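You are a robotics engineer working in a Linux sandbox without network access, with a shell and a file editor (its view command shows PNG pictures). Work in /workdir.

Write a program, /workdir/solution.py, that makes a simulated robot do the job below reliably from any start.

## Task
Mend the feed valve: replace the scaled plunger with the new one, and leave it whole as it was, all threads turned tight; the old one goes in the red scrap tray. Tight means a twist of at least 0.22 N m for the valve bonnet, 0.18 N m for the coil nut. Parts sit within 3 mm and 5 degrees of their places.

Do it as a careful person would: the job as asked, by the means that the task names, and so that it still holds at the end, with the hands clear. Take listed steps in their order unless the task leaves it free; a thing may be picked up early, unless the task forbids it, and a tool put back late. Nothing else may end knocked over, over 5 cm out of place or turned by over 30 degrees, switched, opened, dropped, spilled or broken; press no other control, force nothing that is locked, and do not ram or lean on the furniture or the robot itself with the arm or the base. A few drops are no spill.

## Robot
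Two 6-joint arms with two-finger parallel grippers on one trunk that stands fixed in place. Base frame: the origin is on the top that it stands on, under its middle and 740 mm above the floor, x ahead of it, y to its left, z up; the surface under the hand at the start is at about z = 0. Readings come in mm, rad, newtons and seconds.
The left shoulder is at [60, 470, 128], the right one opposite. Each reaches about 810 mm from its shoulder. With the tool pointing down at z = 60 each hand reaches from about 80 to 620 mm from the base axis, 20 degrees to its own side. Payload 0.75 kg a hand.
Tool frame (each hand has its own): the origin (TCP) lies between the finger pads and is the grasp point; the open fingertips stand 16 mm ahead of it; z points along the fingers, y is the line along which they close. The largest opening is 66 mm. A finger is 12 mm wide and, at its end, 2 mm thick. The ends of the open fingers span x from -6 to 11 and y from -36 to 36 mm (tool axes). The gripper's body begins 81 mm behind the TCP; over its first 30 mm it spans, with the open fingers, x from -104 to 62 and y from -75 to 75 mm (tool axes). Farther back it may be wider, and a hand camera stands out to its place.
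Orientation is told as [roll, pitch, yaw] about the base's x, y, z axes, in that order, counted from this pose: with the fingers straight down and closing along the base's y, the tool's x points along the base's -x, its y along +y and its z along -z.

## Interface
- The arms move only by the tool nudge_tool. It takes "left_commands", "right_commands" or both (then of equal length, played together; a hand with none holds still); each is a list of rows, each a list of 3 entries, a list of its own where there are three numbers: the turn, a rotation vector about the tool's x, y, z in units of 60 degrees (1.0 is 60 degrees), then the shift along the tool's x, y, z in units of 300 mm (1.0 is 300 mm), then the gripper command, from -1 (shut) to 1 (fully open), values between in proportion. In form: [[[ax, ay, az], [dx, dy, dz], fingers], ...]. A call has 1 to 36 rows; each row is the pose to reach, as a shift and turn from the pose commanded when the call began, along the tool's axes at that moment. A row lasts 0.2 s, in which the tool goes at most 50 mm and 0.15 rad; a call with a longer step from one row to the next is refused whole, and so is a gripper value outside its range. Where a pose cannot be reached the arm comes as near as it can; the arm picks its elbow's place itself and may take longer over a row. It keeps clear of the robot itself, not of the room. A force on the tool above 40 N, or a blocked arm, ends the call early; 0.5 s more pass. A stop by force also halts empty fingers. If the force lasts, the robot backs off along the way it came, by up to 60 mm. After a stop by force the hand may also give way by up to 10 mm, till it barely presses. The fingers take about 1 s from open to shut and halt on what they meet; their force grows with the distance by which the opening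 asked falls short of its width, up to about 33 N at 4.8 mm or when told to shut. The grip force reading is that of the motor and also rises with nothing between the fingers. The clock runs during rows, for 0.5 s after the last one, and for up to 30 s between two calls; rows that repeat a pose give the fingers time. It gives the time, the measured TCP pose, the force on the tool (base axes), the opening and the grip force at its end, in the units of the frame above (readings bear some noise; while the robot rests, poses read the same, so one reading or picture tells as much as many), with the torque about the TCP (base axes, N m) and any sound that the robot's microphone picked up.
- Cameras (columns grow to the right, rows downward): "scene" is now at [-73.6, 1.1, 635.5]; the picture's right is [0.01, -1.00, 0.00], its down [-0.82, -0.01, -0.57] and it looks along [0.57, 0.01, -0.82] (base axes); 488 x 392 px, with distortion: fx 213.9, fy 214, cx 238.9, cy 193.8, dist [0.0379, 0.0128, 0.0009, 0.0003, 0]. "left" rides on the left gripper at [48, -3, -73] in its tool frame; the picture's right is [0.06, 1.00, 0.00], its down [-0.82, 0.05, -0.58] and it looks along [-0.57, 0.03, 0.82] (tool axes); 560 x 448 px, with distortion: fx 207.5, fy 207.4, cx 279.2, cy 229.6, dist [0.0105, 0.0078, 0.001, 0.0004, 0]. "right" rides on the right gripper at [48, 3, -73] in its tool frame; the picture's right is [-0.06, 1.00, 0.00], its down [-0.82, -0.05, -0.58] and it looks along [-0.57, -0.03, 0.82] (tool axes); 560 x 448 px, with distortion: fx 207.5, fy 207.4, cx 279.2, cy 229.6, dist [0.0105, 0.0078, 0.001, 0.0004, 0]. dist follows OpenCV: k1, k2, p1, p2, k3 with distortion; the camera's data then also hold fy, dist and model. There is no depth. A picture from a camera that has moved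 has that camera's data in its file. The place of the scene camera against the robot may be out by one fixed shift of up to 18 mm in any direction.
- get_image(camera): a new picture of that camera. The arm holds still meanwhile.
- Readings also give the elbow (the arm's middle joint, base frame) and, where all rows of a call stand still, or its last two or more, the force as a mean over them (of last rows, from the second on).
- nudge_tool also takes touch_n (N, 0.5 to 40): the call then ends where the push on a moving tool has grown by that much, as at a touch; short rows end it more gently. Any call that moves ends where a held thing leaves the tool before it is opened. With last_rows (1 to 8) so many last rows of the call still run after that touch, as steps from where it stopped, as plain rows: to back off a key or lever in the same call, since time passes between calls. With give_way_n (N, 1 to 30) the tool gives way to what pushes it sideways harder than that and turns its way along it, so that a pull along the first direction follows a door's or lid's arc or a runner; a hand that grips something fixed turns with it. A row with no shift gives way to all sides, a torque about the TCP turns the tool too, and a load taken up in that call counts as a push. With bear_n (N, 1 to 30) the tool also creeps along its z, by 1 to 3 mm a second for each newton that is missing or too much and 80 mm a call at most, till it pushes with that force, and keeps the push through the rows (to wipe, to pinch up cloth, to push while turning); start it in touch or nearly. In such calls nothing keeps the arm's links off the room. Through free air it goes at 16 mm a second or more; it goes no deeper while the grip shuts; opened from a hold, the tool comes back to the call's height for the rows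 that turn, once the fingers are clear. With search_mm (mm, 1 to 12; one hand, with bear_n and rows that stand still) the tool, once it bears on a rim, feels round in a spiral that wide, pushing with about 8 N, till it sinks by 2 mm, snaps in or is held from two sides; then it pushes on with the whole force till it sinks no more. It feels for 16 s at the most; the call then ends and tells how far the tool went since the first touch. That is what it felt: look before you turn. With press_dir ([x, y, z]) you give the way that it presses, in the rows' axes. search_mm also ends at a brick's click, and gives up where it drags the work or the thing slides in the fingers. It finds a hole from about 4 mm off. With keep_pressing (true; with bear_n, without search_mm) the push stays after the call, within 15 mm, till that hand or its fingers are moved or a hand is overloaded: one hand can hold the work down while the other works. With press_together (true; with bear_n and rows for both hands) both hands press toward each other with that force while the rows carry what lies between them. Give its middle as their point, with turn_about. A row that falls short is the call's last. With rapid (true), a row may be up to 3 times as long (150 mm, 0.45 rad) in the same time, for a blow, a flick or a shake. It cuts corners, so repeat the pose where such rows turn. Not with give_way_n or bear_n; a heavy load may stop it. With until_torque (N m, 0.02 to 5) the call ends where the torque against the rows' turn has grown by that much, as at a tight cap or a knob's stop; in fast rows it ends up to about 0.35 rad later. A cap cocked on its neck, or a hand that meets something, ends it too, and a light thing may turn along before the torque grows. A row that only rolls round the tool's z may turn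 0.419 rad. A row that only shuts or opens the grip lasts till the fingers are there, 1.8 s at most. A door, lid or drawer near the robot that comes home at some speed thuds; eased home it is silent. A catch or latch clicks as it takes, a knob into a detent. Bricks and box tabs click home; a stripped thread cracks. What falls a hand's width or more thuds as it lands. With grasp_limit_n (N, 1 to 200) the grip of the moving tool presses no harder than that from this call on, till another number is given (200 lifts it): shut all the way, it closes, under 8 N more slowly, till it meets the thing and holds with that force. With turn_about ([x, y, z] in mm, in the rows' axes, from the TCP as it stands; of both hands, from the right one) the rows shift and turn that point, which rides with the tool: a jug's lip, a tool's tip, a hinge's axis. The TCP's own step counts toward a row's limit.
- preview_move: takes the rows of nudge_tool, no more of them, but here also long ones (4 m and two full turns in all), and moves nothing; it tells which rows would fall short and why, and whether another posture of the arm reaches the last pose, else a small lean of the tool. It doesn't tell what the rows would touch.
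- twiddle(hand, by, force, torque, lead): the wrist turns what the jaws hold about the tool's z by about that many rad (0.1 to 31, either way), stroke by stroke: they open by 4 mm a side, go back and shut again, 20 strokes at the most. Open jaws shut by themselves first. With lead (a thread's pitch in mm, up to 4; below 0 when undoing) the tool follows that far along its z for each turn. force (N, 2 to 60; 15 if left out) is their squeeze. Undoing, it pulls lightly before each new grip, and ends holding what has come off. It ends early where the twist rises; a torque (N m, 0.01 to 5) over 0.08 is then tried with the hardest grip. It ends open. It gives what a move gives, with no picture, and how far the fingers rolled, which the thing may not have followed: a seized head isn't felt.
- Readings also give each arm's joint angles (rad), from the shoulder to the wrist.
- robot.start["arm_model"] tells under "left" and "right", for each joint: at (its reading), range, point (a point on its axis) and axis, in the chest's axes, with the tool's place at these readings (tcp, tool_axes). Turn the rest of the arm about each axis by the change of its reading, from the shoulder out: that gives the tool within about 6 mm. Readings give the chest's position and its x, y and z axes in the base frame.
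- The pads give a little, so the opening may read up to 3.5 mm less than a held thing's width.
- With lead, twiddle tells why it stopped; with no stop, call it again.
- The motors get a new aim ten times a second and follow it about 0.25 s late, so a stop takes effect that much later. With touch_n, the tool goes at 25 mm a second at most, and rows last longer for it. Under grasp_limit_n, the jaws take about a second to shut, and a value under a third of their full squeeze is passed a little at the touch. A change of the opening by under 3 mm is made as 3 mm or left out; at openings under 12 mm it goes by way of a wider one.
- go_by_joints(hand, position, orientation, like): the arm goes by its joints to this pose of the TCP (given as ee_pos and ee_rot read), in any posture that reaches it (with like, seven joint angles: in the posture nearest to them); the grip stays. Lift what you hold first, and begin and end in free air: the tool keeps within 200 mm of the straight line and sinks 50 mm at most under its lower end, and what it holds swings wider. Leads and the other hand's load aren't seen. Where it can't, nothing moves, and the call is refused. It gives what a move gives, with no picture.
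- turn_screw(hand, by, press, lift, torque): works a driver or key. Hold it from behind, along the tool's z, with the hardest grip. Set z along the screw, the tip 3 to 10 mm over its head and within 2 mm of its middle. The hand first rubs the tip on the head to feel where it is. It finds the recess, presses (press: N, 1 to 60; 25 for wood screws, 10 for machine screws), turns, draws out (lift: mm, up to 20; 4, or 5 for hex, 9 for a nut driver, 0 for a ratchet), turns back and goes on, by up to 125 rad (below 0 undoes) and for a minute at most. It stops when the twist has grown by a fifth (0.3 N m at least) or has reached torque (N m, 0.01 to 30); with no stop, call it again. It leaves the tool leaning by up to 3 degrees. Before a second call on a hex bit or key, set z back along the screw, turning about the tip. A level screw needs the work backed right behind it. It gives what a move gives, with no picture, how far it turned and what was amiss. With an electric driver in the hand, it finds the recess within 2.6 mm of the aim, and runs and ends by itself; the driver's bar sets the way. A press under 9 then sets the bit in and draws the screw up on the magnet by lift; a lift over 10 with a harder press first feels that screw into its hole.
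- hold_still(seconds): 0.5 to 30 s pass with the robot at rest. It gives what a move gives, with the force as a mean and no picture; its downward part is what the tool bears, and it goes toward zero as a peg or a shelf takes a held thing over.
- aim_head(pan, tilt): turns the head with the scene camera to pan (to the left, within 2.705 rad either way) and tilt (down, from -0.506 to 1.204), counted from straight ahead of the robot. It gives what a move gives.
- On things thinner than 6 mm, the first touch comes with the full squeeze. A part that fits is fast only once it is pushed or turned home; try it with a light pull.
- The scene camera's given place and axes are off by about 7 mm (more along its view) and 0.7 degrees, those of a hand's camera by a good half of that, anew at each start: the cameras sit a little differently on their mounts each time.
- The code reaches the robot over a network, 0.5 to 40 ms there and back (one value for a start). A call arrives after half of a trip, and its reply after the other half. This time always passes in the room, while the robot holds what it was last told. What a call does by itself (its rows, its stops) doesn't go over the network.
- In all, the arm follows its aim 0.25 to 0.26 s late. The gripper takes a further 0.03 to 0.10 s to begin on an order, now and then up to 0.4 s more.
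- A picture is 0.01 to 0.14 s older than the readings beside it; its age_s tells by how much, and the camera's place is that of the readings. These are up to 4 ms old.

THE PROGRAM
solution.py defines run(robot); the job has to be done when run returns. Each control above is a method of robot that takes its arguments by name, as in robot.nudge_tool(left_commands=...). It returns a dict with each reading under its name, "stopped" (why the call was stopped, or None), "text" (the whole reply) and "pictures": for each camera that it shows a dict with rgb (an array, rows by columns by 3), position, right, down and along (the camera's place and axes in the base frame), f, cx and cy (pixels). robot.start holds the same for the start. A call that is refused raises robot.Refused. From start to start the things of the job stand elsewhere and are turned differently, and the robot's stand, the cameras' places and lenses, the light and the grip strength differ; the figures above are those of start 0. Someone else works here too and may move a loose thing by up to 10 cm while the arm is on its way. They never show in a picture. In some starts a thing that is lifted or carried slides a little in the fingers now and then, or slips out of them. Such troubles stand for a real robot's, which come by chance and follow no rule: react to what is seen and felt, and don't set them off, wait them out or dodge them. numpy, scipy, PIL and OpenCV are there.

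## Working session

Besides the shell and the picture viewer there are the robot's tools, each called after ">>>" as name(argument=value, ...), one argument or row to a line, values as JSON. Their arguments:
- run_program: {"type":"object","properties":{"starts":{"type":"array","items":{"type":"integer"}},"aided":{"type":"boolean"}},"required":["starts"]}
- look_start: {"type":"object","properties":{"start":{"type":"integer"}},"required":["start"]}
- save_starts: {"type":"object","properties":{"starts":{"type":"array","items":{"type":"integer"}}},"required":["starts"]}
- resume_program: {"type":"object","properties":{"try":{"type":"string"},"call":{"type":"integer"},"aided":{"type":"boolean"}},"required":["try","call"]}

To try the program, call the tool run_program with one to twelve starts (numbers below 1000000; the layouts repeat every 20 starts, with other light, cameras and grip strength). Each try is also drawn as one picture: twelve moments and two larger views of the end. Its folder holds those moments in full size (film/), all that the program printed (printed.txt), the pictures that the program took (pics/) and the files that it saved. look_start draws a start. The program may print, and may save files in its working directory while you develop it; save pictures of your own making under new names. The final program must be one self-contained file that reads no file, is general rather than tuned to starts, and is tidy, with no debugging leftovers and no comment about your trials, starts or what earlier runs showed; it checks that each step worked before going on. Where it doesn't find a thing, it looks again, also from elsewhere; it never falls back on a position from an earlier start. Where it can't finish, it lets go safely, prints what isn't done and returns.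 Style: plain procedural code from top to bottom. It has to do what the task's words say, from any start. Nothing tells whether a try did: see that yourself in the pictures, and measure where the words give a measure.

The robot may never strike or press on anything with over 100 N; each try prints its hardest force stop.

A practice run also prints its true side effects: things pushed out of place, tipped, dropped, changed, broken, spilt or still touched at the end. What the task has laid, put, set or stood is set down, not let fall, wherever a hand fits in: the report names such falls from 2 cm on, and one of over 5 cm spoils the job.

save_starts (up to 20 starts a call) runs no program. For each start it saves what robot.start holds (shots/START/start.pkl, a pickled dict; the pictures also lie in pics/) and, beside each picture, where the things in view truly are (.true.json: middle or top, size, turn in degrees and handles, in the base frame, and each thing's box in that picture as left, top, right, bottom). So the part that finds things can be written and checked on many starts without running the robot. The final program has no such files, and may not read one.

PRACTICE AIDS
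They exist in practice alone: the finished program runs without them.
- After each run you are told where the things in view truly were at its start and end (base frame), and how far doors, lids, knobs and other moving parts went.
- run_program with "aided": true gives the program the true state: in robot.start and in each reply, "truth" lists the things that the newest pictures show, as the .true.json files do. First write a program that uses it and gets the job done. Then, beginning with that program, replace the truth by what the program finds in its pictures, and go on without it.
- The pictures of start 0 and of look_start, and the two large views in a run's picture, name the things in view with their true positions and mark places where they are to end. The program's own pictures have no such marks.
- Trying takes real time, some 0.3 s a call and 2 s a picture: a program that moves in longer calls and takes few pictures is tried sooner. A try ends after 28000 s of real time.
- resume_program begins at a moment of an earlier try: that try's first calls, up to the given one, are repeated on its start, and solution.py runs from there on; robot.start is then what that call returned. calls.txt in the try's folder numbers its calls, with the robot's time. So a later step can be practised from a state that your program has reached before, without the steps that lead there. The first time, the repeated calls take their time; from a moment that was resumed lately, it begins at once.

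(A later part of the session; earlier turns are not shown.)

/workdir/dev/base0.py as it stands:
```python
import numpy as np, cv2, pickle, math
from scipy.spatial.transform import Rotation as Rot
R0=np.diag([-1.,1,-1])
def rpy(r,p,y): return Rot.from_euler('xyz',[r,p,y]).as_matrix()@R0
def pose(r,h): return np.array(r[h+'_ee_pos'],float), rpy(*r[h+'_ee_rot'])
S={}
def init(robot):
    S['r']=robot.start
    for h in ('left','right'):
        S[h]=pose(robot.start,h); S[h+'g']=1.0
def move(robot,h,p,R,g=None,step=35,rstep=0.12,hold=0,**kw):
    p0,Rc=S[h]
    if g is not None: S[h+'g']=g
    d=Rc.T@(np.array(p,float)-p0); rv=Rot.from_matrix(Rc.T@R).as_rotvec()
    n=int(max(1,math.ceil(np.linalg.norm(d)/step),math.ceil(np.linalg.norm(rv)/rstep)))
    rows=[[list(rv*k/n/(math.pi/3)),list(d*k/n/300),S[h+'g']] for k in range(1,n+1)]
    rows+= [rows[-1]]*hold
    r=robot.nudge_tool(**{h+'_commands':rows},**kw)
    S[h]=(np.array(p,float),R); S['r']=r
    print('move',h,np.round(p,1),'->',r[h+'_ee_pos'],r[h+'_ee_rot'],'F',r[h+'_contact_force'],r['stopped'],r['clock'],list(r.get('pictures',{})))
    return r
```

>>> run_program(
  starts=[0],
)

```text
start 0: the program ran to its end; ended at 57 s after 91 calls; force stops 0; side effects: none; picture: runs/004_start0/film.png
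truly, at the start (base frame, mm): new plunger middle [271.0, -237.0, 38.0], turned 171.0 degrees; valve coil middle [360.0, -20.0, 101.0], turned -90.0 degrees; coil washer middle [355.0, -20.0, 126.0], turned -90.0 degrees; valve bonnet middle [355.0, -20.0, 102.0], turned -90.0 degrees; coil nut middle [355.0, -20.0, 137.0], turned -90.0 degrees; red scrap tray top [405.0, 190.0, 16.0], turned -180.0 degrees; feed valve body middle [355.0, -20.0, 43.0], turned -90.0 degrees; valve kit board middle [355.0, -20.0, 14.0], turned -90.0 degrees; red scrap tray middle [405.0, 190.0, 26.0], turned -90.0 degrees; valve leaflet middle [643.0, 209.0, 133.0], turned -89.0 degrees; red plug middle [224.0, 438.0, 7.0], turned -90.0 degrees
truly, at the end (base frame, mm): new plunger middle [271.0, -237.0, 38.0], turned 171.0 degrees; valve coil middle [360.0, -20.0, 101.0], turned -90.0 degrees; coil washer middle [355.0, -20.0, 126.0], turned -90.0 degrees; valve bonnet middle [355.0, -20.0, 102.0], turned -90.0 degrees; coil nut middle [355.0, -20.0, 137.0], turned -90.0 degrees; red scrap tray top [405.0, 190.0, 16.0], turned -180.0 degrees; feed valve body middle [355.0, -20.0, 43.0], turned -90.0 degrees; valve kit board middle [355.0, -20.0, 14.0], turned -90.0 degrees; red scrap tray middle [405.0, 190.0, 26.0], turned -90.0 degrees; red plug middle [224.0, 438.0, 7.0], turned -90.0 degrees; red plug middle [224.0, 462.0, 7.0], turned -90.0 degrees; yellow plug middle [224.0, 485.0, 7.0], turned -90.0 degrees; red lead middle [381.0, 451.0, 3.0]; yellow plug middle [224.0, 509.0, 7.0], turned -90.0 degrees; yellow lead middle [381.0, 498.0, 3.0]; green plug middle [224.0, 532.0, 7.0], turned -90.0 degrees
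6.2, 9.1, 3.4] [-0.05, 0.01, 0.03] [0.988, 0.819, 0.0, 0.426, 0.003, 1.915, 0.99]
ax2 [355. -20. 192.] err [ 2.7  1.6 -8.4] [-0.8   0.69 -0.11] F [9.2, 13.0, 4.0] [-0.03, 0.05, 0.04] [0.988, 0.817, 0.0, 0.438, 0.003, 1.906, 0.99]
ax2 [355. -20. 191.] err [  2.3   0.9 -10.1] [-0.97  0.8  -0.11] F [3.2, 4.3, -0.7] [0.07, -0.03, 0.04] [0.988, 0.808, 0.0, 0.463, 0.003, 1.894, 0.99]
ax2 [355. -20. 190.] err [ 2.5  1.7 -9.2] [-0.92  0.8  -0.11] F [9.4, 14.3, 3.8] [-0.08, 0.04, 0.08] [0.988, 0.808, 0.0, 0.464, 0.003, 1.89, 0.99]
ax2 [355. -20. 189.] err [ 2.3  1.7 -9.5] [-0.97  0.8  -0.11] F [9.8, 14.4, 5.1] [-0.06, 0.08, 0.02] [0.988, 0.808, 0.0, 0.471, 0.003, 1.887, 0.99]
ax2 [355. -20. 188.] err [ 2.6  2.1 -8.5] [-0.92  0.69 -0.11] F [9.2, 13.5, 3.5] [-0.08, 0.04, 0.03] [0.988, 0.808, 0.0, 0.471, 0.003, 1.883, 0.99]
ax2 [355. -20. 186.] err [ 2.2  1.4 -9.7] [-0.97  0.8  -0.11] F [9.7, 13.8, 3.1] [-0.06, 0.05, 0.08] [0.988, 0.794, 0.0, 0.508, 0.003, 1.862, 0.99]
ax2 [355. -20. 184.] err [  2.7   1.7 -10.4] [-0.97  0.8  -0.11] F [9.5, 15.2, 4.3] [-0.11, 0.06, 0.03] [0.988, 0.792, 0.0, 0.518, 0.003, 1.854, 0.99]
ax2 [355. -20. 182.] err [  2.5   1.9 -10.7] [-0.97  0.8  -0.11] F [10.5, 14.4, 3.7] [-0.05, 0.05, 0.07] [0.988, 0.789, 0.0, 0.532, 0.003, 1.841, 0.99]
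ax2 [355. -20. 186.] err [ 1.4  0.3 -7.8] [-0.97  0.8  -0.11] F [-3.0, -6.3, -4.1] [0.08, -0.07, 0.04] [0.988, 0.785, 0.0, 0.515, 0.003, 1.862, 0.99]
ax2 [355. -20. 190.] err [ 1.3 -0.3 -5.1] [-0.69  0.63 -0.11] F [-4.6, -8.5, -5.0] [0.07, -0.05, 0.08] [0.988, 0.785, 0.0, 0.49, 0.003, 1.88, 0.99]
plain [355. -20. 190.] err [-14.9   1.2  -9.9] [-0.8   0.69  0.18] F [9.0, 14.1, 3.6] [-0.05, 0.04, 0.08] [1.014, 0.716, 0.0, 0.639, 0.003, 1.806, 1.011]
plain [355. -20. 190.] err [-18.3  -1.7  -0.2] [-0.23  0.17 -0.17] F [-7.8, -12.3, -4.7] [0.06, -0.05, -0.09] [1.018, 0.681, 0.0, 0.668, 0.002, 1.798, 1.021]
plain [355. -20. 190.] err [-16.5  -8.2  -9.7] [-0.92  0.63 -0.11] F [8.9, 13.5, 3.8] [0.0, 0.03, -0.09] [1.009, 0.656, 0.0, 0.745, 0.002, 1.759, 1.009]
plain [355. -20. 190.] err [-16.5 -13.8  -1. ] [-0.17  0.17  0.11] F [-7.6, -11.1, -3.6] [0.06, -0.02, 0.05] [1.002, 0.62, 0.0, 0.78, 0.002, 1.747, 1.0]
plain [355. -20. 190.] err [-13.8  -9.7 -10.4] [-1.03  0.69  0.01] F [8.9, 13.4, 3.4] [-0.03, 0.03, 0.08] [1.002, 0.658, 0.0, 0.744, 0.002, 1.761, 1.002]
plain [355. -20. 190.] err [-16.1 -13.   -3.9] [-0.52  0.29  0.  ] F [-4.7, -9.3, -4.5] [0.05, -0.02, 0.06] [1.002, 0.63, 0.0, 0.771, 0.002, 1.751, 1.002]
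```

```bash
cd /workdir; head -46 runs/004_start0/printed.txt | cut -c1-175
```

```text
move left [250 250 270] -> [250.9, 247.2, 271.1] [-0.005, -0.002, 0.002] F [3.0, -4.5, 3.2] None 1.6 []
move right [355. -20. 190.] -> [351.6, -19.6, 190.8] [-0.005, 0.005, -0.002] F [-8.5, -11.4, -6.5] None 3.3 []
hold [355. -20. 190.] err [-2.8  0.7  1.2] [-0.23  0.29 -0.11] F [-5.2, -6.8, -1.6] [-0.08, 0.02, -0.09] [0.995, 0.773, 0.0, 0.494, 0.003, 1.88, 0.997]
ax0 [356. -20. 190.] err [-3.8  0.8  1.2] [-0.23  0.29 -0.11] F [-7.3, -9.4, -3.8] [-0.07, -0.02, -0.1] [0.995, 0.773, 0.0, 0.494, 0.003, 1.88, 0.997]
ax0 [357. -20. 190.] err [-2.9  1.4  0.6] [-0.23  0.29 -0.11] F [-5.1, -7.5, -2.3] [-0.03, 0.03, -0.1] [0.993, 0.791, 0.0, 0.464, 0.003, 1.894, 0.995]
ax0 [358. -20. 190.] err [-2.8  2.   0.5] [ 0.    0.11 -0.11] F [-1.5, -0.8, 0.6] [0.0, 0.01, -0.11] [0.991, 0.791, 0.0, 0.464, 0.003, 1.888, 0.993]
ax0 [359. -20. 190.] err [-3.3  1.5  0.2] [-0.17  0.29 -0.11] F [-8.3, -13.0, -5.4] [0.08, -0.04, -0.11] [0.99, 0.799, 0.0, 0.447, 0.003, 1.901, 0.993]
ax0 [361. -20. 190.] err [-2.6  1.1  0.1] [-0.17  0.29 -0.11] F [-7.2, -11.1, -4.6] [0.02, 0.01, -0.11] [0.986, 0.815, 0.0, 0.415, 0.003, 1.916, 0.988]
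ax0 [363. -20. 190.] err [-2.6  2.   0.2] [-0.17  0.29 -0.11] F [-6.2, -9.8, -4.1] [0.03, -0.06, -0.07] [0.984, 0.841, 0.0, 0.368, 0.003, 1.939, 0.986]
ax0 [361. -20. 190.] err [-0.5  2.7 -3. ] [-0.29  0.29 -0.11] F [3.6, 6.7, 3.5] [-0.06, 0.01, -0.03] [0.983, 0.84, 0.0, 0.382, 0.003, 1.929, 0.984]
ax0 [359. -20. 190.] err [  1.4   1.8 -10.4] [-1.03  0.8  -0.11] F [8.9, 13.6, 2.6] [-0.04, 0.06, 0.0] [0.983, 0.829, 0.0, 0.428, 0.003, 1.906, 0.984]
ax0 [358. -20. 190.] err [  2.3   1.8 -10.8] [-1.03  0.8  -0.11] F [9.5, 13.3, 3.6] [-0.09, 0.01, 0.04] [0.983, 0.827, 0.0, 0.431, 0.003, 1.904, 0.984]
ax0 [357. -20. 190.] err [  3.    1.3 -10.3] [-1.03  0.8  -0.11] F [10.6, 13.0, 3.3] [-0.06, 0.05, 0.01] [0.983, 0.824, 0.0, 0.438, 0.003, 1.902, 0.984]
ax0 [356. -20. 190.] err [  4.    1.4 -10.2] [-0.92  0.8  -0.11] F [8.4, 12.7, 3.7] [-0.09, 0.01, 0.04] [0.983, 0.824, 0.0, 0.438, 0.003, 1.901, 0.984]
ax0 [355. -20. 190.] err [  3.8   0.6 -10.9] [-1.03  0.8  -0.22] F [10.1, 13.7, 4.3] [-0.07, 0.08, 0.11] [0.984, 0.808, 0.0, 0.471, 0.003, 1.887, 0.986]
ax0 [354. -20. 190.] err [  4.3   0.  -10. ] [-1.03  0.8  -0.22] F [10.6, 13.7, 4.3] [-0.12, 0.05, 0.05] [0.984, 0.799, 0.0, 0.485, 0.003, 1.88, 0.988]
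ax0 [353. -20. 190.] err [  4.1   0.7 -10.2] [-1.03  0.8  -0.22] F [10.8, 15.3, 4.2] [-0.11, 0.04, 0.1] [0.986, 0.796, 0.0, 0.49, 0.003, 1.878, 0.99]
ax0 [351. -20. 190.] err [  4.1   1.  -10.4] [-1.03  0.8  -0.22] F [10.5, 14.5, 4.4] [-0.05, 0.04, 0.09] [0.99, 0.789, 0.0, 0.504, 0.003, 1.871, 0.993]
ax0 [349. -20. 190.] err [  4.4   0.2 -10.4] [-1.03  0.8  -0.22] F [9.3, 14.7, 3.6] [-0.04, 0.05, 0.07] [0.993, 0.775, 0.0, 0.532, 0.003, 1.857, 0.995]
ax0 [347. -20. 190.] err [  4.3   0.6 -10.5] [-1.03  0.8  -0.22] F [10.4, 15.0, 3.9] [-0.07, 0.05, 0.13] [0.997, 0.766, 0.0, 0.548, 0.003, 1.85, 0.998]
ax0 [351. -20. 190.] err [ 0.1  0.6 -2.8] [-0.51  0.52 -0.17] F [-7.3, -8.9, -4.7] [0.06, -0.04, -0.04] [0.997, 0.764, 0.0, 0.524, 0.003, 1.866, 1.0]
ax0 [355. -20. 190.] err [-2.6  1.   1.1] [-0.23  0.29 -0.11] F [-9.0, -11.5, -5.1] [0.06, -0.03, -0.06] [0.995, 0.777, 0.0, 0.489, 0.003, 1.883, 0.997]
ax1 [355. -19. 190.] err [-1.6  0.8  0.8] [-0.23  0.29 -0.11] F [-8.5, -12.1, -5.4] [0.04, -0.07, -0.04] [0.995, 0.789, 0.0, 0.466, 0.003, 1.894, 0.997]
ax1 [355. -18. 190.] err [-1.3  0.3  0.8] [-0.23  0.29 -0.23] F [-8.0, -12.4, -4.8] [0.06, -0.08, -0.01] [0.993, 0.796, 0.0, 0.454, 0.003, 1.899, 0.997]
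ax1 [355. -17. 190.] err [-1.  -0.1  0.9] [-0.23  0.29 -0.23] F [-8.1, -12.0, -4.8] [0.07, -0.03, -0.02] [0.993, 0.803, 0.0, 0.438, 0.003, 1.906, 0.997]
ax1 [355. -16. 190.] err [0.1 0.1 0.8] [-0.23  0.29 -0.23] F [-6.8, -10.2, -3.1] [0.04, -0.04, -0.03] [0.993, 0.827, 0.0, 0.391, 0.003, 1.929, 0.997]
ax1 [355. -14. 190.] err [ 0.5 -0.8  1.1] [-0.23  0.29 -0.23] F [-6.1, -10.5, -3.3] [0.08, -0.04, -0.01] [0.993, 0.848, 0.0, 0.351, 0.003, 1.948, 0.997]
ax1 [355. -12. 190.] err [ 1.6 -1.2  0.4] [-0.23  0.29 -0.23] F [-5.0, -6.7, -0.4] [0.06, -0.03, 0.06] [0.995, 0.887, 0.0, 0.278, 0.003, 1.983, 0.997]
ax1 [355. -14. 190.] err [  2.    1.5 -11.7] [-0.97  0.8  -0.17] F [7.2, 10.7, 2.3] [-0.07, 0.01, -0.01] [0.995, 0.88, 0.0, 0.335, 0.003, 1.95, 0.997]
ax1 [355. -16. 190.] err [  1.3   2.2 -10.9] [-0.97  0.8  -0.17] F [8.0, 12.1, 2.9] [-0.06, 0.02, 0.0] [0.995, 0.848, 0.0, 0.393, 0.003, 1.923, 0.997]
ax1 [355. -17. 190.] err [  1.1   2.8 -10.8] [-0.97  0.8  -0.17] F [8.3, 12.8, 3.3] [-0.03, 0.03, -0.05] [0.995, 0.843, 0.0, 0.405, 0.003, 1.918, 0.997]
ax1 [355. -18. 190.] err [ 0.3  2.6 -9.9] [-0.86  0.8  -0.17] F [8.6, 14.1, 3.2] [-0.03, 0.04, -0.06] [0.993, 0.827, 0.0, 0.431, 0.003, 1.906, 0.997]
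ax1 [355. -19. 190.] err [  0.3   3.5 -10. ] [-0.86  0.8  -0.17] F [9.3, 13.8, 3.2] [-0.06, 0.05, -0.06] [0.993, 0.827, 0.0, 0.431, 0.003, 1.904, 0.997]
ax1 [355. -20. 190.] err [ -0.2   3.9 -10.9] [-0.97  0.8  -0.17] F [8.4, 13.6, 3.0] [-0.06, 0.02, -0.05] [0.993, 0.815, 0.0, 0.457, 0.003, 1.894, 0.997]
ax1 [355. -21. 190.] err [ -0.6   4.  -10.7] [-0.97  0.8  -0.17] F [8.8, 15.5, 4.1] [-0.09, 0.06, -0.06] [0.993, 0.801, 0.0, 0.483, 0.003, 1.88, 0.997]
ax1 [355. -22. 190.] err [ -1.2   3.5 -11. ] [-0.97  0.8  -0.11] F [9.1, 15.1, 3.9] [-0.06, -0.01, -0.08] [0.993, 0.784, 0.0, 0.515, 0.003, 1.864, 0.997]
ax1 [355. -24. 190.] err [ -1.1   4.1 -10.1] [-0.97  0.8  -0.11] F [8.9, 14.6, 2.9] [-0.11, 0.06, -0.07] [0.991, 0.775, 0.0, 0.529, 0.003, 1.861, 0.995]
ax1 [355. -26. 190.] err [ -0.9   3.9 -10. ] [-0.86  0.8  -0.11] F [8.5, 14.8, 4.3] [-0.08, 0.01, -0.11] [0.99, 0.757, 0.0, 0.56, 0.003, 1.845, 0.991]
ax1 [355. -28. 190.] err [-0.9  3.6 -9.8] [-0.86  0.8  -0.11] F [9.9, 15.2, 4.9] [-0.07, 0.03, -0.07] [0.986, 0.744, 0.0, 0.588, 0.003, 1.833, 0.988]
ax1 [355. -24. 190.] err [-0.9 -0.1  0.1] [-0.29  0.4  -0.11] F [-7.9, -11.6, -6.4] [0.04, -0.05, -0.04] [0.986, 0.742, 0.0, 0.555, 0.003, 1.854, 0.988]
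ax1 [355. -20. 190.] err [ 1.2 -1.2  0.2] [-0.17  0.29 -0.11] F [-7.9, -12.4, -5.4] [0.05, -0.02, 0.05] [0.986, 0.775, 0.0, 0.494, 0.003, 1.88, 0.99]
ax2 [355. -20. 191.] err [ 1.3 -1.1  0.2] [-0.17  0.29 -0.11] F [-7.0, -13.3, -5.5] [0.04, -0.06, 0.05] [0.986, 0.782, 0.0, 0.476, 0.003, 1.89, 0.99]
ax2 [355. -20. 192.] err [ 1.4 -0.4 -0.1] [-0.06  0.17 -0.11] F [1.8, 3.1, 1.5] [-0.06, 0.06, 0.02] [0.986, 0.787, 0.0, 0.464, 0.003, 1.894, 0.99]
ax2 [355. -20. 193.] err [ 1.1 -0.9  0.6] [-0.17  0.29 -0.11] F [-7.7, -12.2, -4.2] [0.07, -0.09, 0.04] [0.986, 0.789, 0.0, 0.454, 0.003, 1.904, 0.99]
ax2 [355. -20. 194.] err [ 1.4 -0.9  1.1] [-0.17  0.29 -0.11] F [-8.3, -12.1, -4.7] [0.04, -0.06, 0.04] [0.986, 0.799, 0.0, 0.431, 0.003, 1.916, 0.99]
ax2 [355. -20. 196.] err [ 0.7 -1.2  0.3] [-0.29  0.29 -0.11] F [-6.7, -11.5, -5.4] [0.05, -0.04, 0.04] [0.986, 0.799, 0.0, 0.426, 0.003, 1.923, 0.99]
```

```bash
cd /workdir; cat > dev/t_fk.py <<'EOF'
import pickle,numpy as np,sys
sys.path.insert(0,'dev')
from base0 import *
st=pickle.load(open('shots/0/start.pkl','rb'))
M=st['arm_model']['right']
def fk(M,q):
    R=np.eye(3);t=np.zeros(3)
    for a,p,d in zip(M['axis'],M['point'],np.array(q)-M['at']):
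        a=np.array(a);p=np.array(p)
        if not a.any(): continue
        Rj=Rot.from_rotvec(a/np.linalg.norm(a)*d).as_matrix()
        t=t+R@(p-Rj@p); R=R@Rj
    return R@np.array(M['tcp'])+t+np.array(st['chest position']), R@np.array(M['tool_axes']).T
import re
for l in open('runs/004_start0/printed.txt'):
    pass
out=pickle.load(open('runs/004_start0/out.pkl','rb'))
for r,pic,cmd in out:
    p,R=pose(r,'right'); pf,Rf=fk(M,r['right_joint angles'])
    c=pic['pictures']['right']
    Rc=np.array([c['right'],c['down'],c['along']]).T
    print(np.round(pf-p,1),np.round(np.degrees(Rot.from_matrix(Rf@R.T).as_rotvec()),2), np.round(R.T@(c['position']-p),1), np.round((R.T@Rc).T.ravel(),3), c['age_s'])
print(pic.keys(), r.keys())
for s in (0,1,2,3):
    st=pickle.load(open(f'shots/{s}/start.pkl','rb'))
    for h in ('left','right'):
        p,R=pose(st,h);c=st['pictures'][h];Rc=np.array([c['right'],c['down'],c['along']]).T
        M=st['arm_model'][h]; P=np.array(M['point'])
        print(h,np.round(R.T@(c['position']-p),1), np.round((R.T@Rc).T.ravel(),3),np.round(np.linalg.norm(np.diff(np.vstack([P,M['tcp']]),axis=0),axis=1),1))
EOF
python3 dev/t_fk.py
```

```text
[0.1 0.1 0.2] [ 0.02  0.04 -0.05] [ 48.1   3.  -73. ] [-0.062  0.998 -0.    -0.818 -0.051 -0.573 -0.572 -0.035  0.819] 0.136
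[-0.5  0.2  0.1] [-0.04  0.01  0.02] [ 48.3   2.8 -72.9] [-0.061  0.998 -0.    -0.817 -0.05  -0.574 -0.573 -0.035  0.819] 0.122
[-0.1 -0.2 -0. ] [-0.04  0.06  0.11] [ 48.    2.7 -72.9] [-0.061  0.998 -0.001 -0.817 -0.05  -0.574 -0.573 -0.034  0.819] 0.127
[-0.5  0.4  0.1] [ 0.04 -0.01  0.16] [ 48.4   2.9 -73.3] [-0.061  0.998 -0.001 -0.817 -0.05  -0.574 -0.573 -0.034  0.819] 0.111
[-0.2  0.2 -0.5] [-0.04  0.04  0.01] [ 48.    2.9 -72.9] [-0.062  0.998 -0.001 -0.817 -0.051 -0.574 -0.573 -0.035  0.819] 0.14
[-0.6  0.2 -0.1] [0.01 0.   0.14] [ 48.3   2.7 -73.2] [-0.061  0.998 -0.001 -0.817 -0.05  -0.574 -0.573 -0.034  0.819] 0.112
[ 0.2 -0.4  0.2] [-0.11  0.05 -0.06] [ 47.9   2.7 -72.9] [-0.062  0.998  0.001 -0.817 -0.05  -0.574 -0.573 -0.036  0.819] 0.127
[ 0.1 -0.2 -0.3] [-0.17  0.03 -0.01] [ 48.2   3.  -73. ] [-0.062  0.998  0.001 -0.817 -0.05  -0.574 -0.573 -0.037  0.818] 0.111
[-0.  -0.4  0.1] [-0.09  0.04 -0.11] [ 48.3   2.8 -73.1] [-0.062  0.998  0.    -0.817 -0.051 -0.574 -0.573 -0.036  0.819] 0.14
[ 0.3 -0.3 -0.1] [-0.09  0.04 -0.1 ] [ 48.1   3.1 -73. ] [-0.062  0.998  0.001 -0.818 -0.05  -0.574 -0.572 -0.036  0.819] 0.112
[-0.5  0.   0.2] [ 0.03 -0.07  0.  ] [ 48.3   2.3 -72.7] [-0.062  0.998 -0.    -0.817 -0.051 -0.574 -0.573 -0.035  0.819] 0.118
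[-0.   0.5  0.5] [ 0.09 -0.06 -0.01] [ 48.1   3.2 -73. ] [-0.062  0.998 -0.001 -0.817 -0.051 -0.574 -0.573 -0.035  0.819] 0.135
[-0.5  0.2  1.2] [ 0.14 -0.11  0.  ] [ 48.5   2.8 -72.9] [-0.061  0.998 -0.001 -0.817 -0.05  -0.574 -0.573 -0.035  0.819] 0.131
[-0.  -0.1 -0.1] [-0.05  0.   -0.01] [ 48.1   2.5 -72.9] [-0.061  0.998  0.    -0.817 -0.049 -0.574 -0.573 -0.035  0.819] 0.127
[-0.5  0.2  0.2] [ 0.03  0.04 -0.02] [ 48.5   2.9 -73.1] [-0.063  0.998 -0.    -0.817 -0.051 -0.574 -0.573 -0.036  0.819] 0.114
[-0.7  0.4  0.3] [ 0.09 -0.02  0.08] [ 48.2   2.6 -72.5] [-0.061  0.998 -0.001 -0.817 -0.051 -0.575 -0.574 -0.034  0.818] 0.141
[-0.2 -0.1  0. ] [-0.03  0.05 -0.03] [ 48.1   2.8 -72.9] [-0.063  0.998 -0.    -0.817 -0.052 -0.574 -0.573 -0.036  0.819] 0.137
[-0.4 -0.2  0.2] [ 0.06  0.03 -0.03] [ 48.2   2.8 -72.8] [-0.061  0.998 -0.002 -0.817 -0.051 -0.575 -0.574 -0.034  0.818] 0.124
[-0.   0.1  0.4] [ 0.08  0.09 -0.03] [ 48.    2.6 -72.9] [-0.062  0.998 -0.001 -0.818 -0.051 -0.573 -0.572 -0.034  0.819] 0.12
dict_keys(['stopped', 'text', 'taken', 'pictures']) dict_keys(['stopped', 'text', 'clock', 'left_ee_pos', 'left_ee_rot', 'left_contact_force', 'left_ft_torque', 'left_grip_width', 'left_grasp_force', 'left_joint angles', 'left_elbow', 'right_ee_pos', 'right_ee_rot', 'right_contact_force', 'right_ft_torque', 'right_grip_width', 'right_grasp_force', 'right_joint angles', 'right_elbow', "right joints allow a turn about the tool's z of", 'chest position', 'chest axes', 'head pan, tilt', 'pictures'])
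left [ 47.7  -3.7 -73.5] [ 0.057  0.998 -0.001 -0.817  0.046 -0.575 -0.574  0.033  0.819] [ 48.    0.  305.9 200.  100.  104.7  95. ]
right [ 48.3   2.8 -73.1] [-0.061  0.998 -0.    -0.817 -0.05  -0.574 -0.573 -0.035  0.819] [ 48.    0.  305.9 200.  100.  104.7  95. ]
left [ 46.4  -1.6 -72.1] [ 0.062  0.998 -0.    -0.817  0.05  -0.575 -0.574  0.036  0.818] [ 48.    0.  305.9 200.  100.1 104.7  95. ]
right [ 47.3   2.6 -72.7] [-0.058  0.998 -0.001 -0.817 -0.048 -0.575 -0.574 -0.032  0.818] [ 48.    0.  305.9 200.  100.  104.7  95. ]
left [ 47.4  -2.1 -73.7] [ 0.059  0.998 -0.001 -0.817  0.048 -0.575 -0.574  0.034  0.818] [ 48.    0.  305.9 199.9 100.  104.7  95. ]
right [ 47.2   2.8 -72.8] [-0.06   0.998 -0.    -0.817 -0.049 -0.574 -0.573 -0.034  0.819] [ 48.    0.  305.9 200.1  99.9 104.8  94.9]
left [ 48.5  -3.3 -73.7] [ 0.06   0.998 -0.    -0.816  0.049 -0.576 -0.575  0.035  0.817] [ 48.    0.  305.8 200.  100.1 104.7  95. ]
right [ 48.1   3.4 -72.8] [-0.06   0.998 -0.001 -0.816 -0.049 -0.576 -0.575 -0.034  0.818] [ 48.    0.  305.9 200.  100.  104.8  94.9]
```

```bash
cd /workdir; cat > dev/zoom.py <<'EOF'
import sys,cv2,numpy as np
def zoom(im,box,s,grid=20,flip=False):
    x0,y0,x1,y1=box
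    z=cv2.resize(im[y0:y1,x0:x1],None,fx=s,fy=s,interpolation=cv2.INTER_CUBIC)
    for x in range((x0//grid+1)*grid,x1,grid):
        X=int((x-x0+.5)*s); cv2.line(z,(X,0),(X,8),(0,255,255),1); cv2.putText(z,str(x),(X-12,20),0,.35,(0,255,255),1)
    for y in range((y0//grid+1)*grid,y1,grid):
        Y=int((y-y0+.5)*s); cv2.line(z,(0,Y),(8,Y),(0,255,255),1); cv2.putText(z,str(y),(10,Y+4),0,.35,(0,255,255),1)
    return z
if __name__=='__main__':
    im=cv2.imread(sys.argv[1]); box=list(map(int,sys.argv[2].split(','))); s=int(sys.argv[3])
    im=(255*(im/255.)**0.75).astype(np.uint8)
    cv2.imwrite(sys.argv[4] if len(sys.argv)>4 else '/tmp/m.png',zoom(im,box,s))
EOF
python3 dev/zoom.py runs/003_start0/pics/019_right.png 180,50,380,230 5 /tmp/a.png;python3 dev/zoom.py runs/003_start0/pics/029_right.png 180,40,380,320 4 /tmp/b.png
```

```text
(no output)
```

View /tmp/a.png

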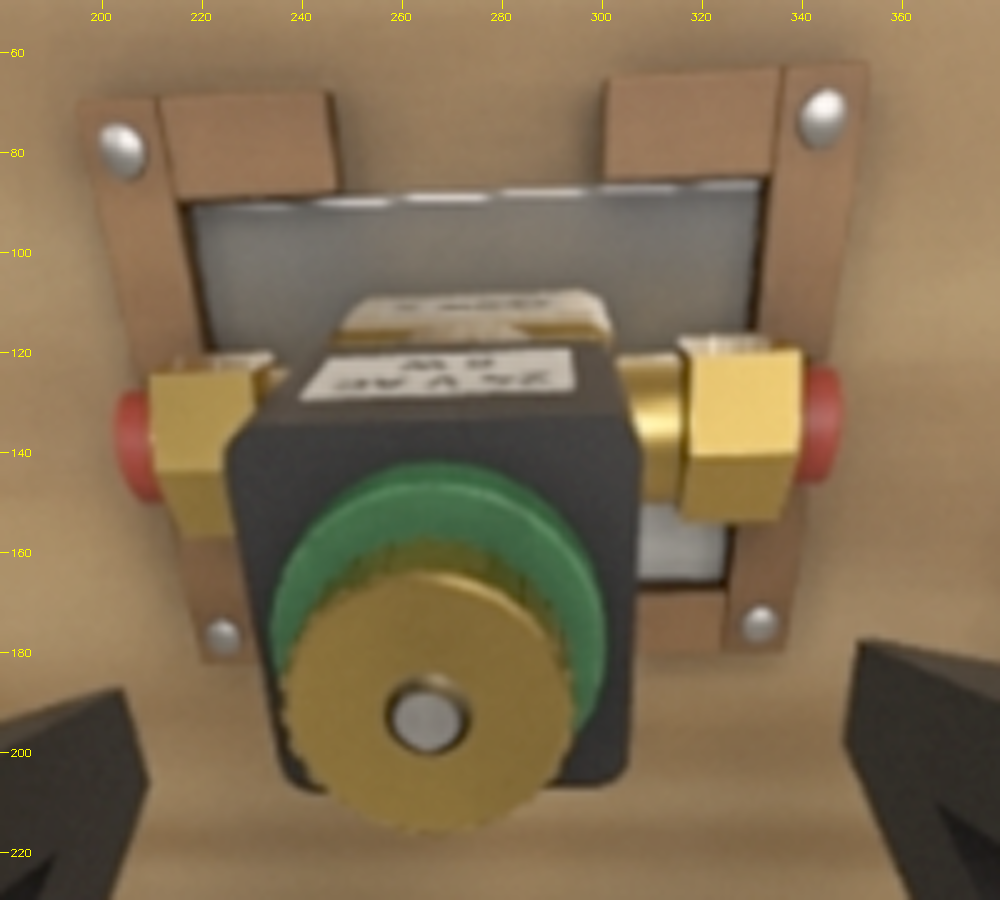

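View /tmp/b.png

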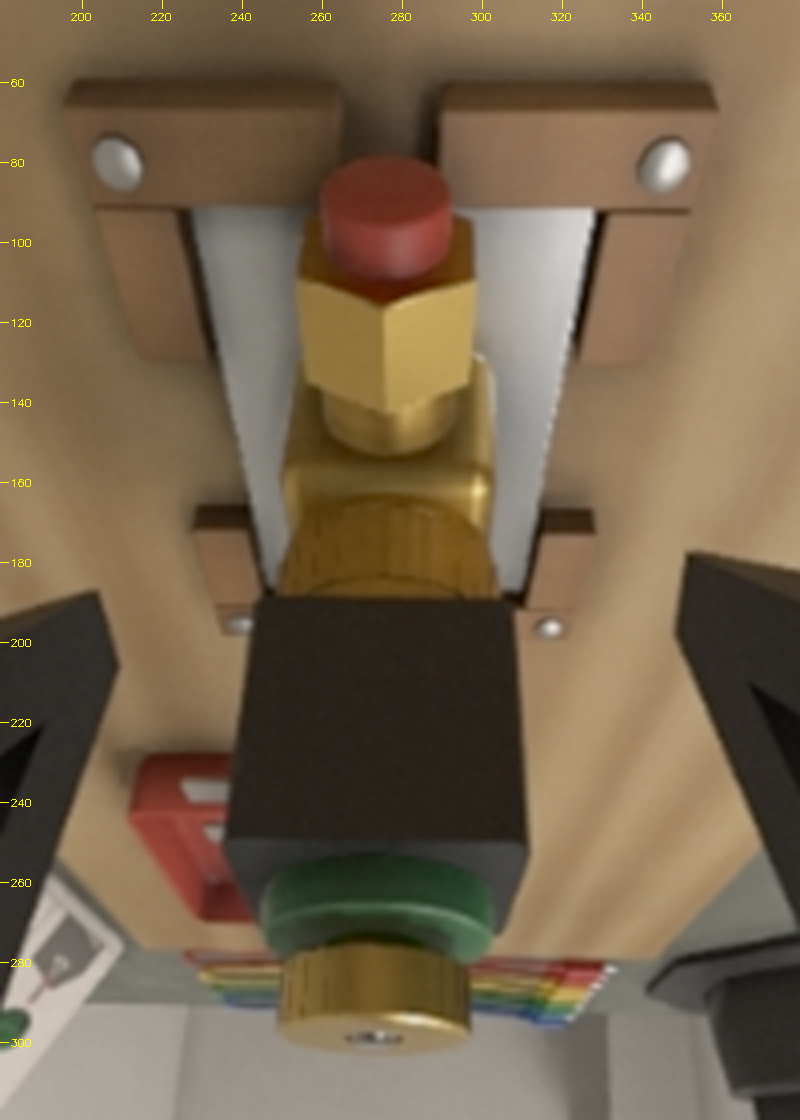

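```bash
cd /workdir; cat > dev/base1.py <<'EOF'
import numpy as np, cv2, pickle, math
from scipy.spatial.transform import Rotation as Rot
R0=np.diag([-1.,1,-1])
JI=[0,1,3,4,5,6]
def rpy(r,p,y): return Rot.from_euler('xyz',[r,p,y]).as_matrix()@R0
def pose(r,h): return np.array(r[h+'_ee_pos'],float), rpy(*r[h+'_ee_rot'])
def rv(v): return cv2.Rodrigues(np.asarray(v,float))[0]
def lg(R): return Rot.from_matrix(R).as_rotvec()
S={}
LOG=[]
class Rec:
    def __init__(s,r): s.r=r; s.start=r.start; s.Refused=r.Refused; LOG.append(('start',{},r.start,None))
    def __getattr__(s,n):
        def f(**k):
            r=getattr(s.r,n)(**k); LOG.append((n,k,r,{h:S.get(h) for h in ('left','right')})); return r
        return f
def model(start,h):
    M=start['arm_model'][h]
    ax=np.array(M['axis'])[JI]; ax/=np.linalg.norm(ax,axis=1)[:,None]
    return dict(at=np.array(M['at'])[JI],axis=ax,point=np.array(M['point'])[JI]+start['chest position'],tcp=np.array(M['tcp'])+start['chest position'],R=Rot.from_matrix(np.array(M['tool_axes']).T).as_matrix(),range=np.array(M['range'])[JI])
def fk(M,q):
    R=np.eye(3);t=np.zeros(3);A=[];P=[]
    for a,p,d in zip(M['axis'],M['point'],np.array(q)-M['at']):
        A.append(R@a);P.append(R@p+t)
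        Rj=rv(a*d); t=t+R@(p-Rj@p); R=R@Rj
    p=R@M['tcp']+t; A=np.array(A);P=np.array(P)
    return p,R@M['R'],np.vstack([np.cross(A,p-P).T,A.T])
def ik(M,p,R,q):
    q=np.array(q,float)
    for i in range(60):
        pf,Rf,J=fk(M,q); e=np.r_[p-pf,lg(R@Rf.T)*200]; J[3:]*=200
        if np.abs(e).max()<1e-3: return q
        d=np.linalg.solve(J.T@J+1*np.eye(6),J.T@e); q=q+d*min(1,0.3/np.abs(d).max())
        q=np.clip(q,M['range'][:,0],M['range'][:,1])
    return None
def joints(r,h): return np.array(r[h+'_joint angles'])[JI]
def init(robot):
    S['r']=robot.start
    for h in ('left','right'):
        S[h]=pose(robot.start,h); S[h+'g']=1.0
        if 'arm_model' in robot.start: S[h+'M']=model(robot.start,h)
def move(robot,h,p,R,g=None,step=35,rstep=0.12,hold=0,**kw):
    p0,Rc=S[h]
    if g is not None: S[h+'g']=g
    d=Rc.T@(np.array(p,float)-p0); v=lg(Rc.T@R)
    n=int(max(1,math.ceil(np.linalg.norm(d)/step),math.ceil(np.linalg.norm(v)/rstep)))
    rows=[[list(v*k/n/(math.pi/3)),list(d*k/n/300),S[h+'g']] for k in range(1,n+1)]
    rows+= [rows[-1]]*hold
    S[h]=(np.array(p,float),R)
    r=robot.nudge_tool(**{h+'_commands':rows},**kw)
    S['r']=r
    return r
EOF
cat dev/base1.py > solution.py; cat >> solution.py <<'EOF'
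def run(robot):
    robot=Rec(robot); init(robot)
    V=[np.array(t['centre']) for t in robot.start['truth'] if t['name']=='feed valve body'][0]
    rng=np.random.default_rng(1)
    r=robot.go_by_joints(hand='left',position=[250,300,270],orientation=[0,0,0]); print(r['text']); S['left']=(np.array([250,300,270.]),rpy(0,0,0))
    r=robot.go_by_joints(hand='right',position=[250,-300,270],orientation=[0,0,0]); S['right']=(np.array([250,-300,270.]),rpy(0,0,0)); S['r']=r
    print(robot.preview_move(right_commands=[[[0,0,0],[-1,1,0],1]])['text'])
    for h,sg in (('right',-1),('left',1)):
        n=0
        while n<30:
            yaw=rng.uniform(-0.5,1.3)*-sg; pit=rng.uniform(-0.6,0.1); R=rpy(rng.uniform(-.15,.15),pit,yaw)
            p=V*[1,1,0]+[rng.uniform(-130,10),sg*rng.uniform(-20,150),rng.uniform(180,215)]
            q=ik(S[h+'M'],p,R,joints(S['r'],h))
            if q is None or q[2]<0.35: continue
            cam=p+R@[48,0,-73]; al=R@[-.573,0,.819]; d=V-cam
            if d@al/np.linalg.norm(d)<0.8 or (R.T@d)@[.819,0,.573]<20: continue
            n+=1
            move(robot,h,p,R); robot.get_image(camera=h)
        move(robot,h,[250,300*sg,270],rpy(0,0,0))
    pickle.dump(LOG,open('log.pkl','wb'))
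EOF
```

```text
(no output)
```

>>> run_program(
  starts=[0,4,7],
  aided=true,
)

```text
start 0: the program ran to its end; ended at 117 s after 125 calls; force stops 0; side effects: none; picture: runs/005_start0/film.png
truly, at the start (base frame, mm): new plunger middle [271.0, -237.0, 38.0], turned 171.0 degrees; valve coil middle [360.0, -20.0, 101.0], turned -90.0 degrees; coil washer middle [355.0, -20.0, 126.0], turned -90.0 degrees; valve bonnet middle [355.0, -20.0, 102.0], turned -90.0 degrees; coil nut middle [355.0, -20.0, 137.0], turned -90.0 degrees; red scrap tray top [405.0, 190.0, 16.0], turned -180.0 degrees; feed valve body middle [355.0, -20.0, 43.0], turned -90.0 degrees; valve kit board middle [355.0, -20.0, 14.0], turned -90.0 degrees; red scrap tray middle [405.0, 190.0, 26.0], turned -90.0 degrees; valve leaflet middle [643.0, 209.0, 133.0], turned -89.0 degrees; red plug middle [224.0, 438.0, 7.0], turned -90.0 degrees
truly, at the end (base frame, mm): new plunger middle [271.0, -237.0, 38.0], turned 171.0 degrees; valve coil middle [360.0, -20.0, 101.0], turned -90.0 degrees; coil washer middle [355.0, -20.0, 126.0], turned -90.0 degrees; valve bonnet middle [355.0, -20.0, 102.0], turned -90.0 degrees; coil nut middle [355.0, -20.0, 137.0], turned -90.0 degrees; red scrap tray top [405.0, 190.0, 16.0], turned -180.0 degrees; red plug middle [224.0, 438.0, 7.0], turned -90.0 degrees; red plug middle [224.0, 462.0, 7.0], turned -90.0 degrees; red scrap tray middle [405.0, 190.0, 26.0], turned -90.0 degrees; yellow plug middle [224.0, 485.0, 7.0], turned -90.0 degrees; red lead middle [381.0, 451.0, 3.0]; yellow plug middle [224.0, 509.0, 7.0], turned -90.0 degrees; green plug middle [224.0, 532.0, 7.0], turned -90.0 degrees; yellow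 lead middle [381.0, 498.0, 3.0]; blue work t-shirt middle [358.0, -558.0, 48.0], its own corners (two of the hem, then the upper outer ends) [[349.0, -465.0, 9.0], [377.0, -568.0, 6.0], [228.0, -477.0, 16.0], [417.0, -489.0, 5.0]], the middle of its top edge [326.0, -667.0, 9.0], 12% lying open; green plug middle [224.0, 556.0, 7.0], turned -90.0 degrees
clock: 1.7
left_ee_pos: [250.0, 297.8, 266.1]
left_ee_rot: [0.012, 0.016, -0.004]
left_contact_force: [3.0, -4.2, 3.2]
left_ft_torque: [0.02, 0.07, 0.11]
left_grip_width: 66.0
left_grasp_force: 0.1
left_joint angles: [0.735, -0.318, 0.0, 1.775, 0.002, 1.705, 0.731]
left_elbow: [31.9, 495.0, 432.1]
right_ee_pos: [261.4, -121.7, 303.8]
right_ee_rot: [-0.021, 0.014, 0.007]
right_contact_force: [-1.8, -2.3, -1.5]
right_ft_torque: [0.06, -0.07, -0.05]
right_grip_width: 66.0
right_grasp_force: 0.0
right_joint angles: [1.045, 0.216, 0.0, 1.03, 0.002, 1.92, 1.038]
right_elbow: [121.9, -364.0, 408.2]
chest position: [-0.1, -0.0, 128.1]
chest axes: [[1.0, 0.0, 0.0], [0.0, 1.0, 0.0], [0.0, 0.0, 1.0]]
head pan, tilt: [0.014, 0.969]
right hand would fall short: row 1 (row 1: the arm is stretched; short by 178.0 mm and 0.0 rad; no clear posture reaches the last pose from here)

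start 4: the program ran to its end; ended at 119 s after 125 calls; force stops 0; side effects: none; picture: runs/005_start4/film.png
truly, at the start (base frame, mm): new plunger middle [265.0, -200.0, 38.0], turned -66.0 degrees; valve coil middle [360.0, 30.0, 101.0], turned -90.0 degrees; coil washer middle [355.0, 30.0, 126.0], turned -90.0 degrees; valve bonnet middle [355.0, 30.0, 102.0], turned -90.0 degrees; coil nut middle [355.0, 30.0, 137.0], turned -90.0 degrees; red scrap tray top [405.0, 240.0, 16.0], turned -180.0 degrees; feed valve body middle [355.0, 30.0, 43.0], turned -90.0 degrees; red scrap tray middle [405.0, 240.0, 26.0], turned -90.0 degrees; valve kit board middle [355.0, 30.0, 14.0], turned -90.0 degrees; valve leaflet middle [647.0, 264.0, 133.0], turned -90.0 degrees; red plug middle [224.0, 488.0, 7.0], turned -90.0 degrees; red lead middle [381.0, 500.0, 3.0]; red plug middle [224.0, 512.0, 7.0], turned -90.0 degrees
truly, at the end (base frame, mm): new plunger middle [265.0, -200.0, 38.0], turned -66.0 degrees; valve coil middle [360.0, 30.0, 101.0], turned -90.0 degrees; coil washer middle [355.0, 30.0, 126.0], turned -90.0 degrees; valve bonnet middle [355.0, 30.0, 102.0], turned -90.0 degrees; coil nut middle [355.0, 30.0, 137.0], turned -90.0 degrees; red scrap tray top [405.0, 240.0, 16.0], turned -180.0 degrees; red scrap tray middle [405.0, 240.0, 26.0], turned -90.0 degrees; blue work t-shirt middle [358.0, -508.0, 48.0], its own corners (two of the hem, then the upper outer ends) [[349.0, -415.0, 9.0], [377.0, -519.0, 6.0], [228.0, -428.0, 16.0], [417.0, -439.0, 5.0]], the middle of its top edge [325.0, -617.0, 9.0], 12% lying open; red plug middle [224.0, 488.0, 7.0], turned -90.0 degrees; red plug middle [224.0, 512.0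, 7.0], turned -90.0 degrees; white laundry tote middle [335.0, -516.0, 38.0], turned -180.0 degrees; yellow plug middle [224.0, 535.0, 7.0], turned -90.0 degrees; red lead middle [381.0, 500.0, 3.0]; feed valve body middle [355.0, 30.0, 43.0], turned -90.0 degrees; yellow plug middle [224.0, 559.0, 7.0], turned -90.0 degrees; valve kit board middle [355.0, 30.0, 14.0], turned -90.0 degrees
clock: 1.3
left_ee_pos: [250.6, 297.3, 265.7]
left_ee_rot: [0.012, 0.014, 0.0]
left_contact_force: [3.1, -4.5, 2.5]
left_ft_torque: [0.04, 0.01, 0.02]
left_grip_width: 66.0
left_grasp_force: 0.1
left_joint angles: [0.737, -0.318, 0.0, 1.775, 0.0, 1.703, 0.735]
left_elbow: [33.1, 494.9, 432.1]
right_ee_pos: [280.2, -67.3, 271.0]
right_ee_rot: [-0.019, 0.01, 0.008]
right_contact_force: [0.5, 2.0, 1.4]
right_ft_torque: [-0.08, -0.03, -0.05]
right_grip_width: 66.0
right_grasp_force: 0.1
right_joint angles: [1.07, 0.428, 0.0, 0.824, 0.002, 1.913, 1.061]
right_elbow: [145.9, -313.2, 375.8]
chest position: [-0.1, 0.0, 128.0]
chest axes: [[1.0, 0.0, 0.0], [0.0, 1.0, 0.0], [0.0, 0.0, 1.0]]
head pan, tilt: [-0.098, 0.983]
right hand would fall short: row 1 (row 1: joint 5 at its end (1 is at the shoulder); short by 176.0 mm and 0.0 rad; no clear posture reaches the last pose from here)

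start 7: the program ran to its end; ended at 119 s after 125 calls; force stops 0; side effects: none; picture: runs/005_start7/film.png
truly, at the start (base frame, mm): new plunger middle [261.0, -77.0, 38.0], turned -177.0 degrees; valve coil middle [360.0, -20.0, 101.0], turned -90.0 degrees; coil washer middle [355.0, -20.0, 126.0], turned -90.0 degrees; valve bonnet middle [355.0, -20.0, 102.0], turned -90.0 degrees; coil nut middle [355.0, -20.0, 137.0], turned -90.0 degrees; red scrap tray top [405.0, 190.0, 16.0], turned -180.0 degrees; feed valve body middle [355.0, -20.0, 43.0], turned -90.0 degrees; valve kit board middle [355.0, -20.0, 14.0], turned -90.0 degrees; red scrap tray middle [405.0, 190.0, 26.0], turned -90.0 degrees; valve leaflet middle [637.0, 195.0, 133.0], turned -90.0 degrees
truly, at the end (base frame, mm): new plunger middle [261.0, -77.0, 38.0], turned -177.0 degrees; valve coil middle [360.0, -20.0, 101.0], turned -90.0 degrees; coil washer middle [355.0, -20.0, 126.0], turned -90.0 degrees; valve bonnet middle [355.0, -20.0, 102.0], turned -90.0 degrees; coil nut middle [355.0, -20.0, 137.0], turned -90.0 degrees; red scrap tray top [405.0, 190.0, 16.0], turned 180.0 degrees; red plug middle [224.0, 438.0, 7.0], turned -90.0 degrees; red scrap tray middle [405.0, 190.0, 26.0], turned -90.0 degrees; red plug middle [224.0, 462.0, 7.0], turned -90.0 degrees; yellow plug middle [224.0, 485.0, 7.0], turned -90.0 degrees; red lead middle [381.0, 450.0, 3.0]; yellow plug middle [224.0, 509.0, 7.0], turned -90.0 degrees; green plug middle [224.0, 532.0, 7.0], turned -90.0 degrees; yellow lead middle [381.0, 498.0, 3.0]; blue work t-shirt middle [358.0, -558.0, 48.0], its own corners (two of the hem, then the upper outer ends) [[349.0,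 -465.0, 9.0], [377.0, -569.0, 6.0], [228.0, -478.0, 16.0], [417.0, -489.0, 5.0]], the middle of its top edge [325.0, -667.0, 9.0], 12% lying open; green plug middle [224.0, 556.0, 7.0], turned -90.0 degrees
clock: 1.8
left_ee_pos: [250.3, 298.2, 265.8]
left_ee_rot: [0.01, 0.014, -0.004]
left_contact_force: [3.0, -4.5, 2.2]
left_ft_torque: [0.03, 0.07, 0.07]
left_grip_width: 66.0
left_grasp_force: 0.1
left_joint angles: [0.733, -0.321, 0.0, 1.778, 0.002, 1.703, 0.73]
left_elbow: [32.1, 495.0, 432.1]
right_ee_pos: [325.2, -137.9, 271.4]
right_ee_rot: [-0.019, 0.014, 0.005]
right_contact_force: [-0.8, -1.4, -0.4]
right_ft_torque: [0.08, 0.02, 0.06]
right_grip_width: 66.0
right_grasp_force: 0.1
right_joint angles: [0.897, 0.271, 0.0, 1.065, 0.0, 1.831, 0.89]
right_elbow: [146.0, -361.9, 401.0]
chest position: [-0.2, -0.1, 128.1]
chest axes: [[1.0, 0.0, 0.0], [0.0, 1.0, 0.0], [0.0, 0.0, 1.0]]
head pan, tilt: [0.389, 0.976]
right hand would fall short: row 1 (row 1: the arm is stretched; short by 178.0 mm and 0.0 rad; no clear posture reaches the last pose from here)
```

```bash
cd /workdir; cat > dev/t_hyst.py <<'EOF'
import sys; sys.path.insert(0,'dev')
from base1 import *
W=np.full((6*200,1200,3),255,np.uint8)
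for si,s in enumerate((0,4,7)):
  L=pickle.load(open(f'runs/005_start{s}/log.pkl','rb')); st=L[0][2]
  for h in ('right','left'):
    M=model(st,h); prev=None; D=[]
    for n,k,r,c in L:
        if n=='nudge_tool' and h+'_commands' in k:
            q=joints(r,h); qc=ik(M,*c[h],q); qm=ik(M,*pose(r,h),q)
            J=fk(M,qm)[2]; tau=J.T@np.r_[np.array(r[h+'_contact_force'])/1000,r[h+'_ft_torque']]
            if prev is not None: D.append((qc,qc-qm,qm-prev,tau,fk(M,qm)[0]))
            prev=qm
    D=[np.array(x) for x in zip(*D)]
    print(s,h,' | '.join('%5.1f±%.1f %5.1f±%.1f'%tuple(1000*f(D[1][sg*D[2][:,j]>0.02,j]) for sg in (1,-1) for f in (np.mean,np.std)) for j in range(6)))
    for j in range(6):
        for e,t,d in zip(D[1][:,j],D[3][:,j],D[2][:,j]):
            sc=[1,1,1,4,4,4][j]
            cv2.circle(W,(int(300+e*8000),int(j*200+100-t*40*sc)),2,(0,0,255) if d>0 else (255,0,0),-1)
        for e,q,d in zip(D[1][:,j],D[0][:,j],D[2][:,j]):
            cv2.circle(W,(int(900+(q-D[0][:,j].mean())*250),int(j*200+100-e*3500)),2,(0,0,255) if d>0 else (255,0,0),-1)
        cv2.line(W,(0,j*200+100),(1200,j*200+100),(200,200,200)); cv2.line(W,(0,j*200),(1200,j*200),(0,0,0)); cv2.line(W,(300,0),(300,1200),(200,200,200))
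cv2.imwrite('/tmp/m.png',W)
EOF
python3 dev/t_hyst.py
```

```text
0 right   4.2±1.5  -4.9±2.7 |  -6.1±2.4 -24.6±7.2 |  -2.5±7.4 -21.4±4.9 |   3.3±2.8  -5.5±3.6 |   3.7±2.8  -2.4±5.9 |   8.2±3.2  -8.9±3.4
0 left   3.3±2.4  -4.3±3.5 |  -3.5±3.4 -25.8±5.5 |  -6.1±6.5 -25.2±6.1 |   2.4±4.0  -6.0±4.1 |   6.9±4.7   1.0±5.2 |   7.6±2.5  -8.8±3.7
4 right   5.4±2.9  -5.3±4.1 |  -9.3±4.7 -26.5±8.7 |  -4.7±9.1 -18.9±8.0 |   3.4±3.2  -6.7±4.1 |   2.3±5.4  -2.2±5.9 |   7.0±6.9  -7.3±4.3
4 left   5.2±2.4  -3.9±3.2 |  -5.7±2.9 -22.9±7.9 |  -4.9±8.3 -21.0±5.1 |   4.3±2.7  -6.3±4.7 |   6.1±3.7  -1.7±4.1 |   7.8±3.3  -6.5±4.2
7 right   5.3±2.0  -5.4±1.4 |  -7.1±2.2 -25.0±6.4 |   0.0±3.6 -19.4±3.2 |   4.8±2.8  -5.4±5.3 |   2.8±2.5  -4.5±3.7 |   7.7±3.6  -8.9±2.4
7 left   2.6±2.1  -3.6±2.1 |  -4.2±3.3 -28.1±6.0 |  -4.4±6.5 -25.0±6.4 |   3.5±2.5  -5.9±4.4 |   5.7±5.1   0.7±5.7 |   6.8±2.7  -8.0±3.3
```

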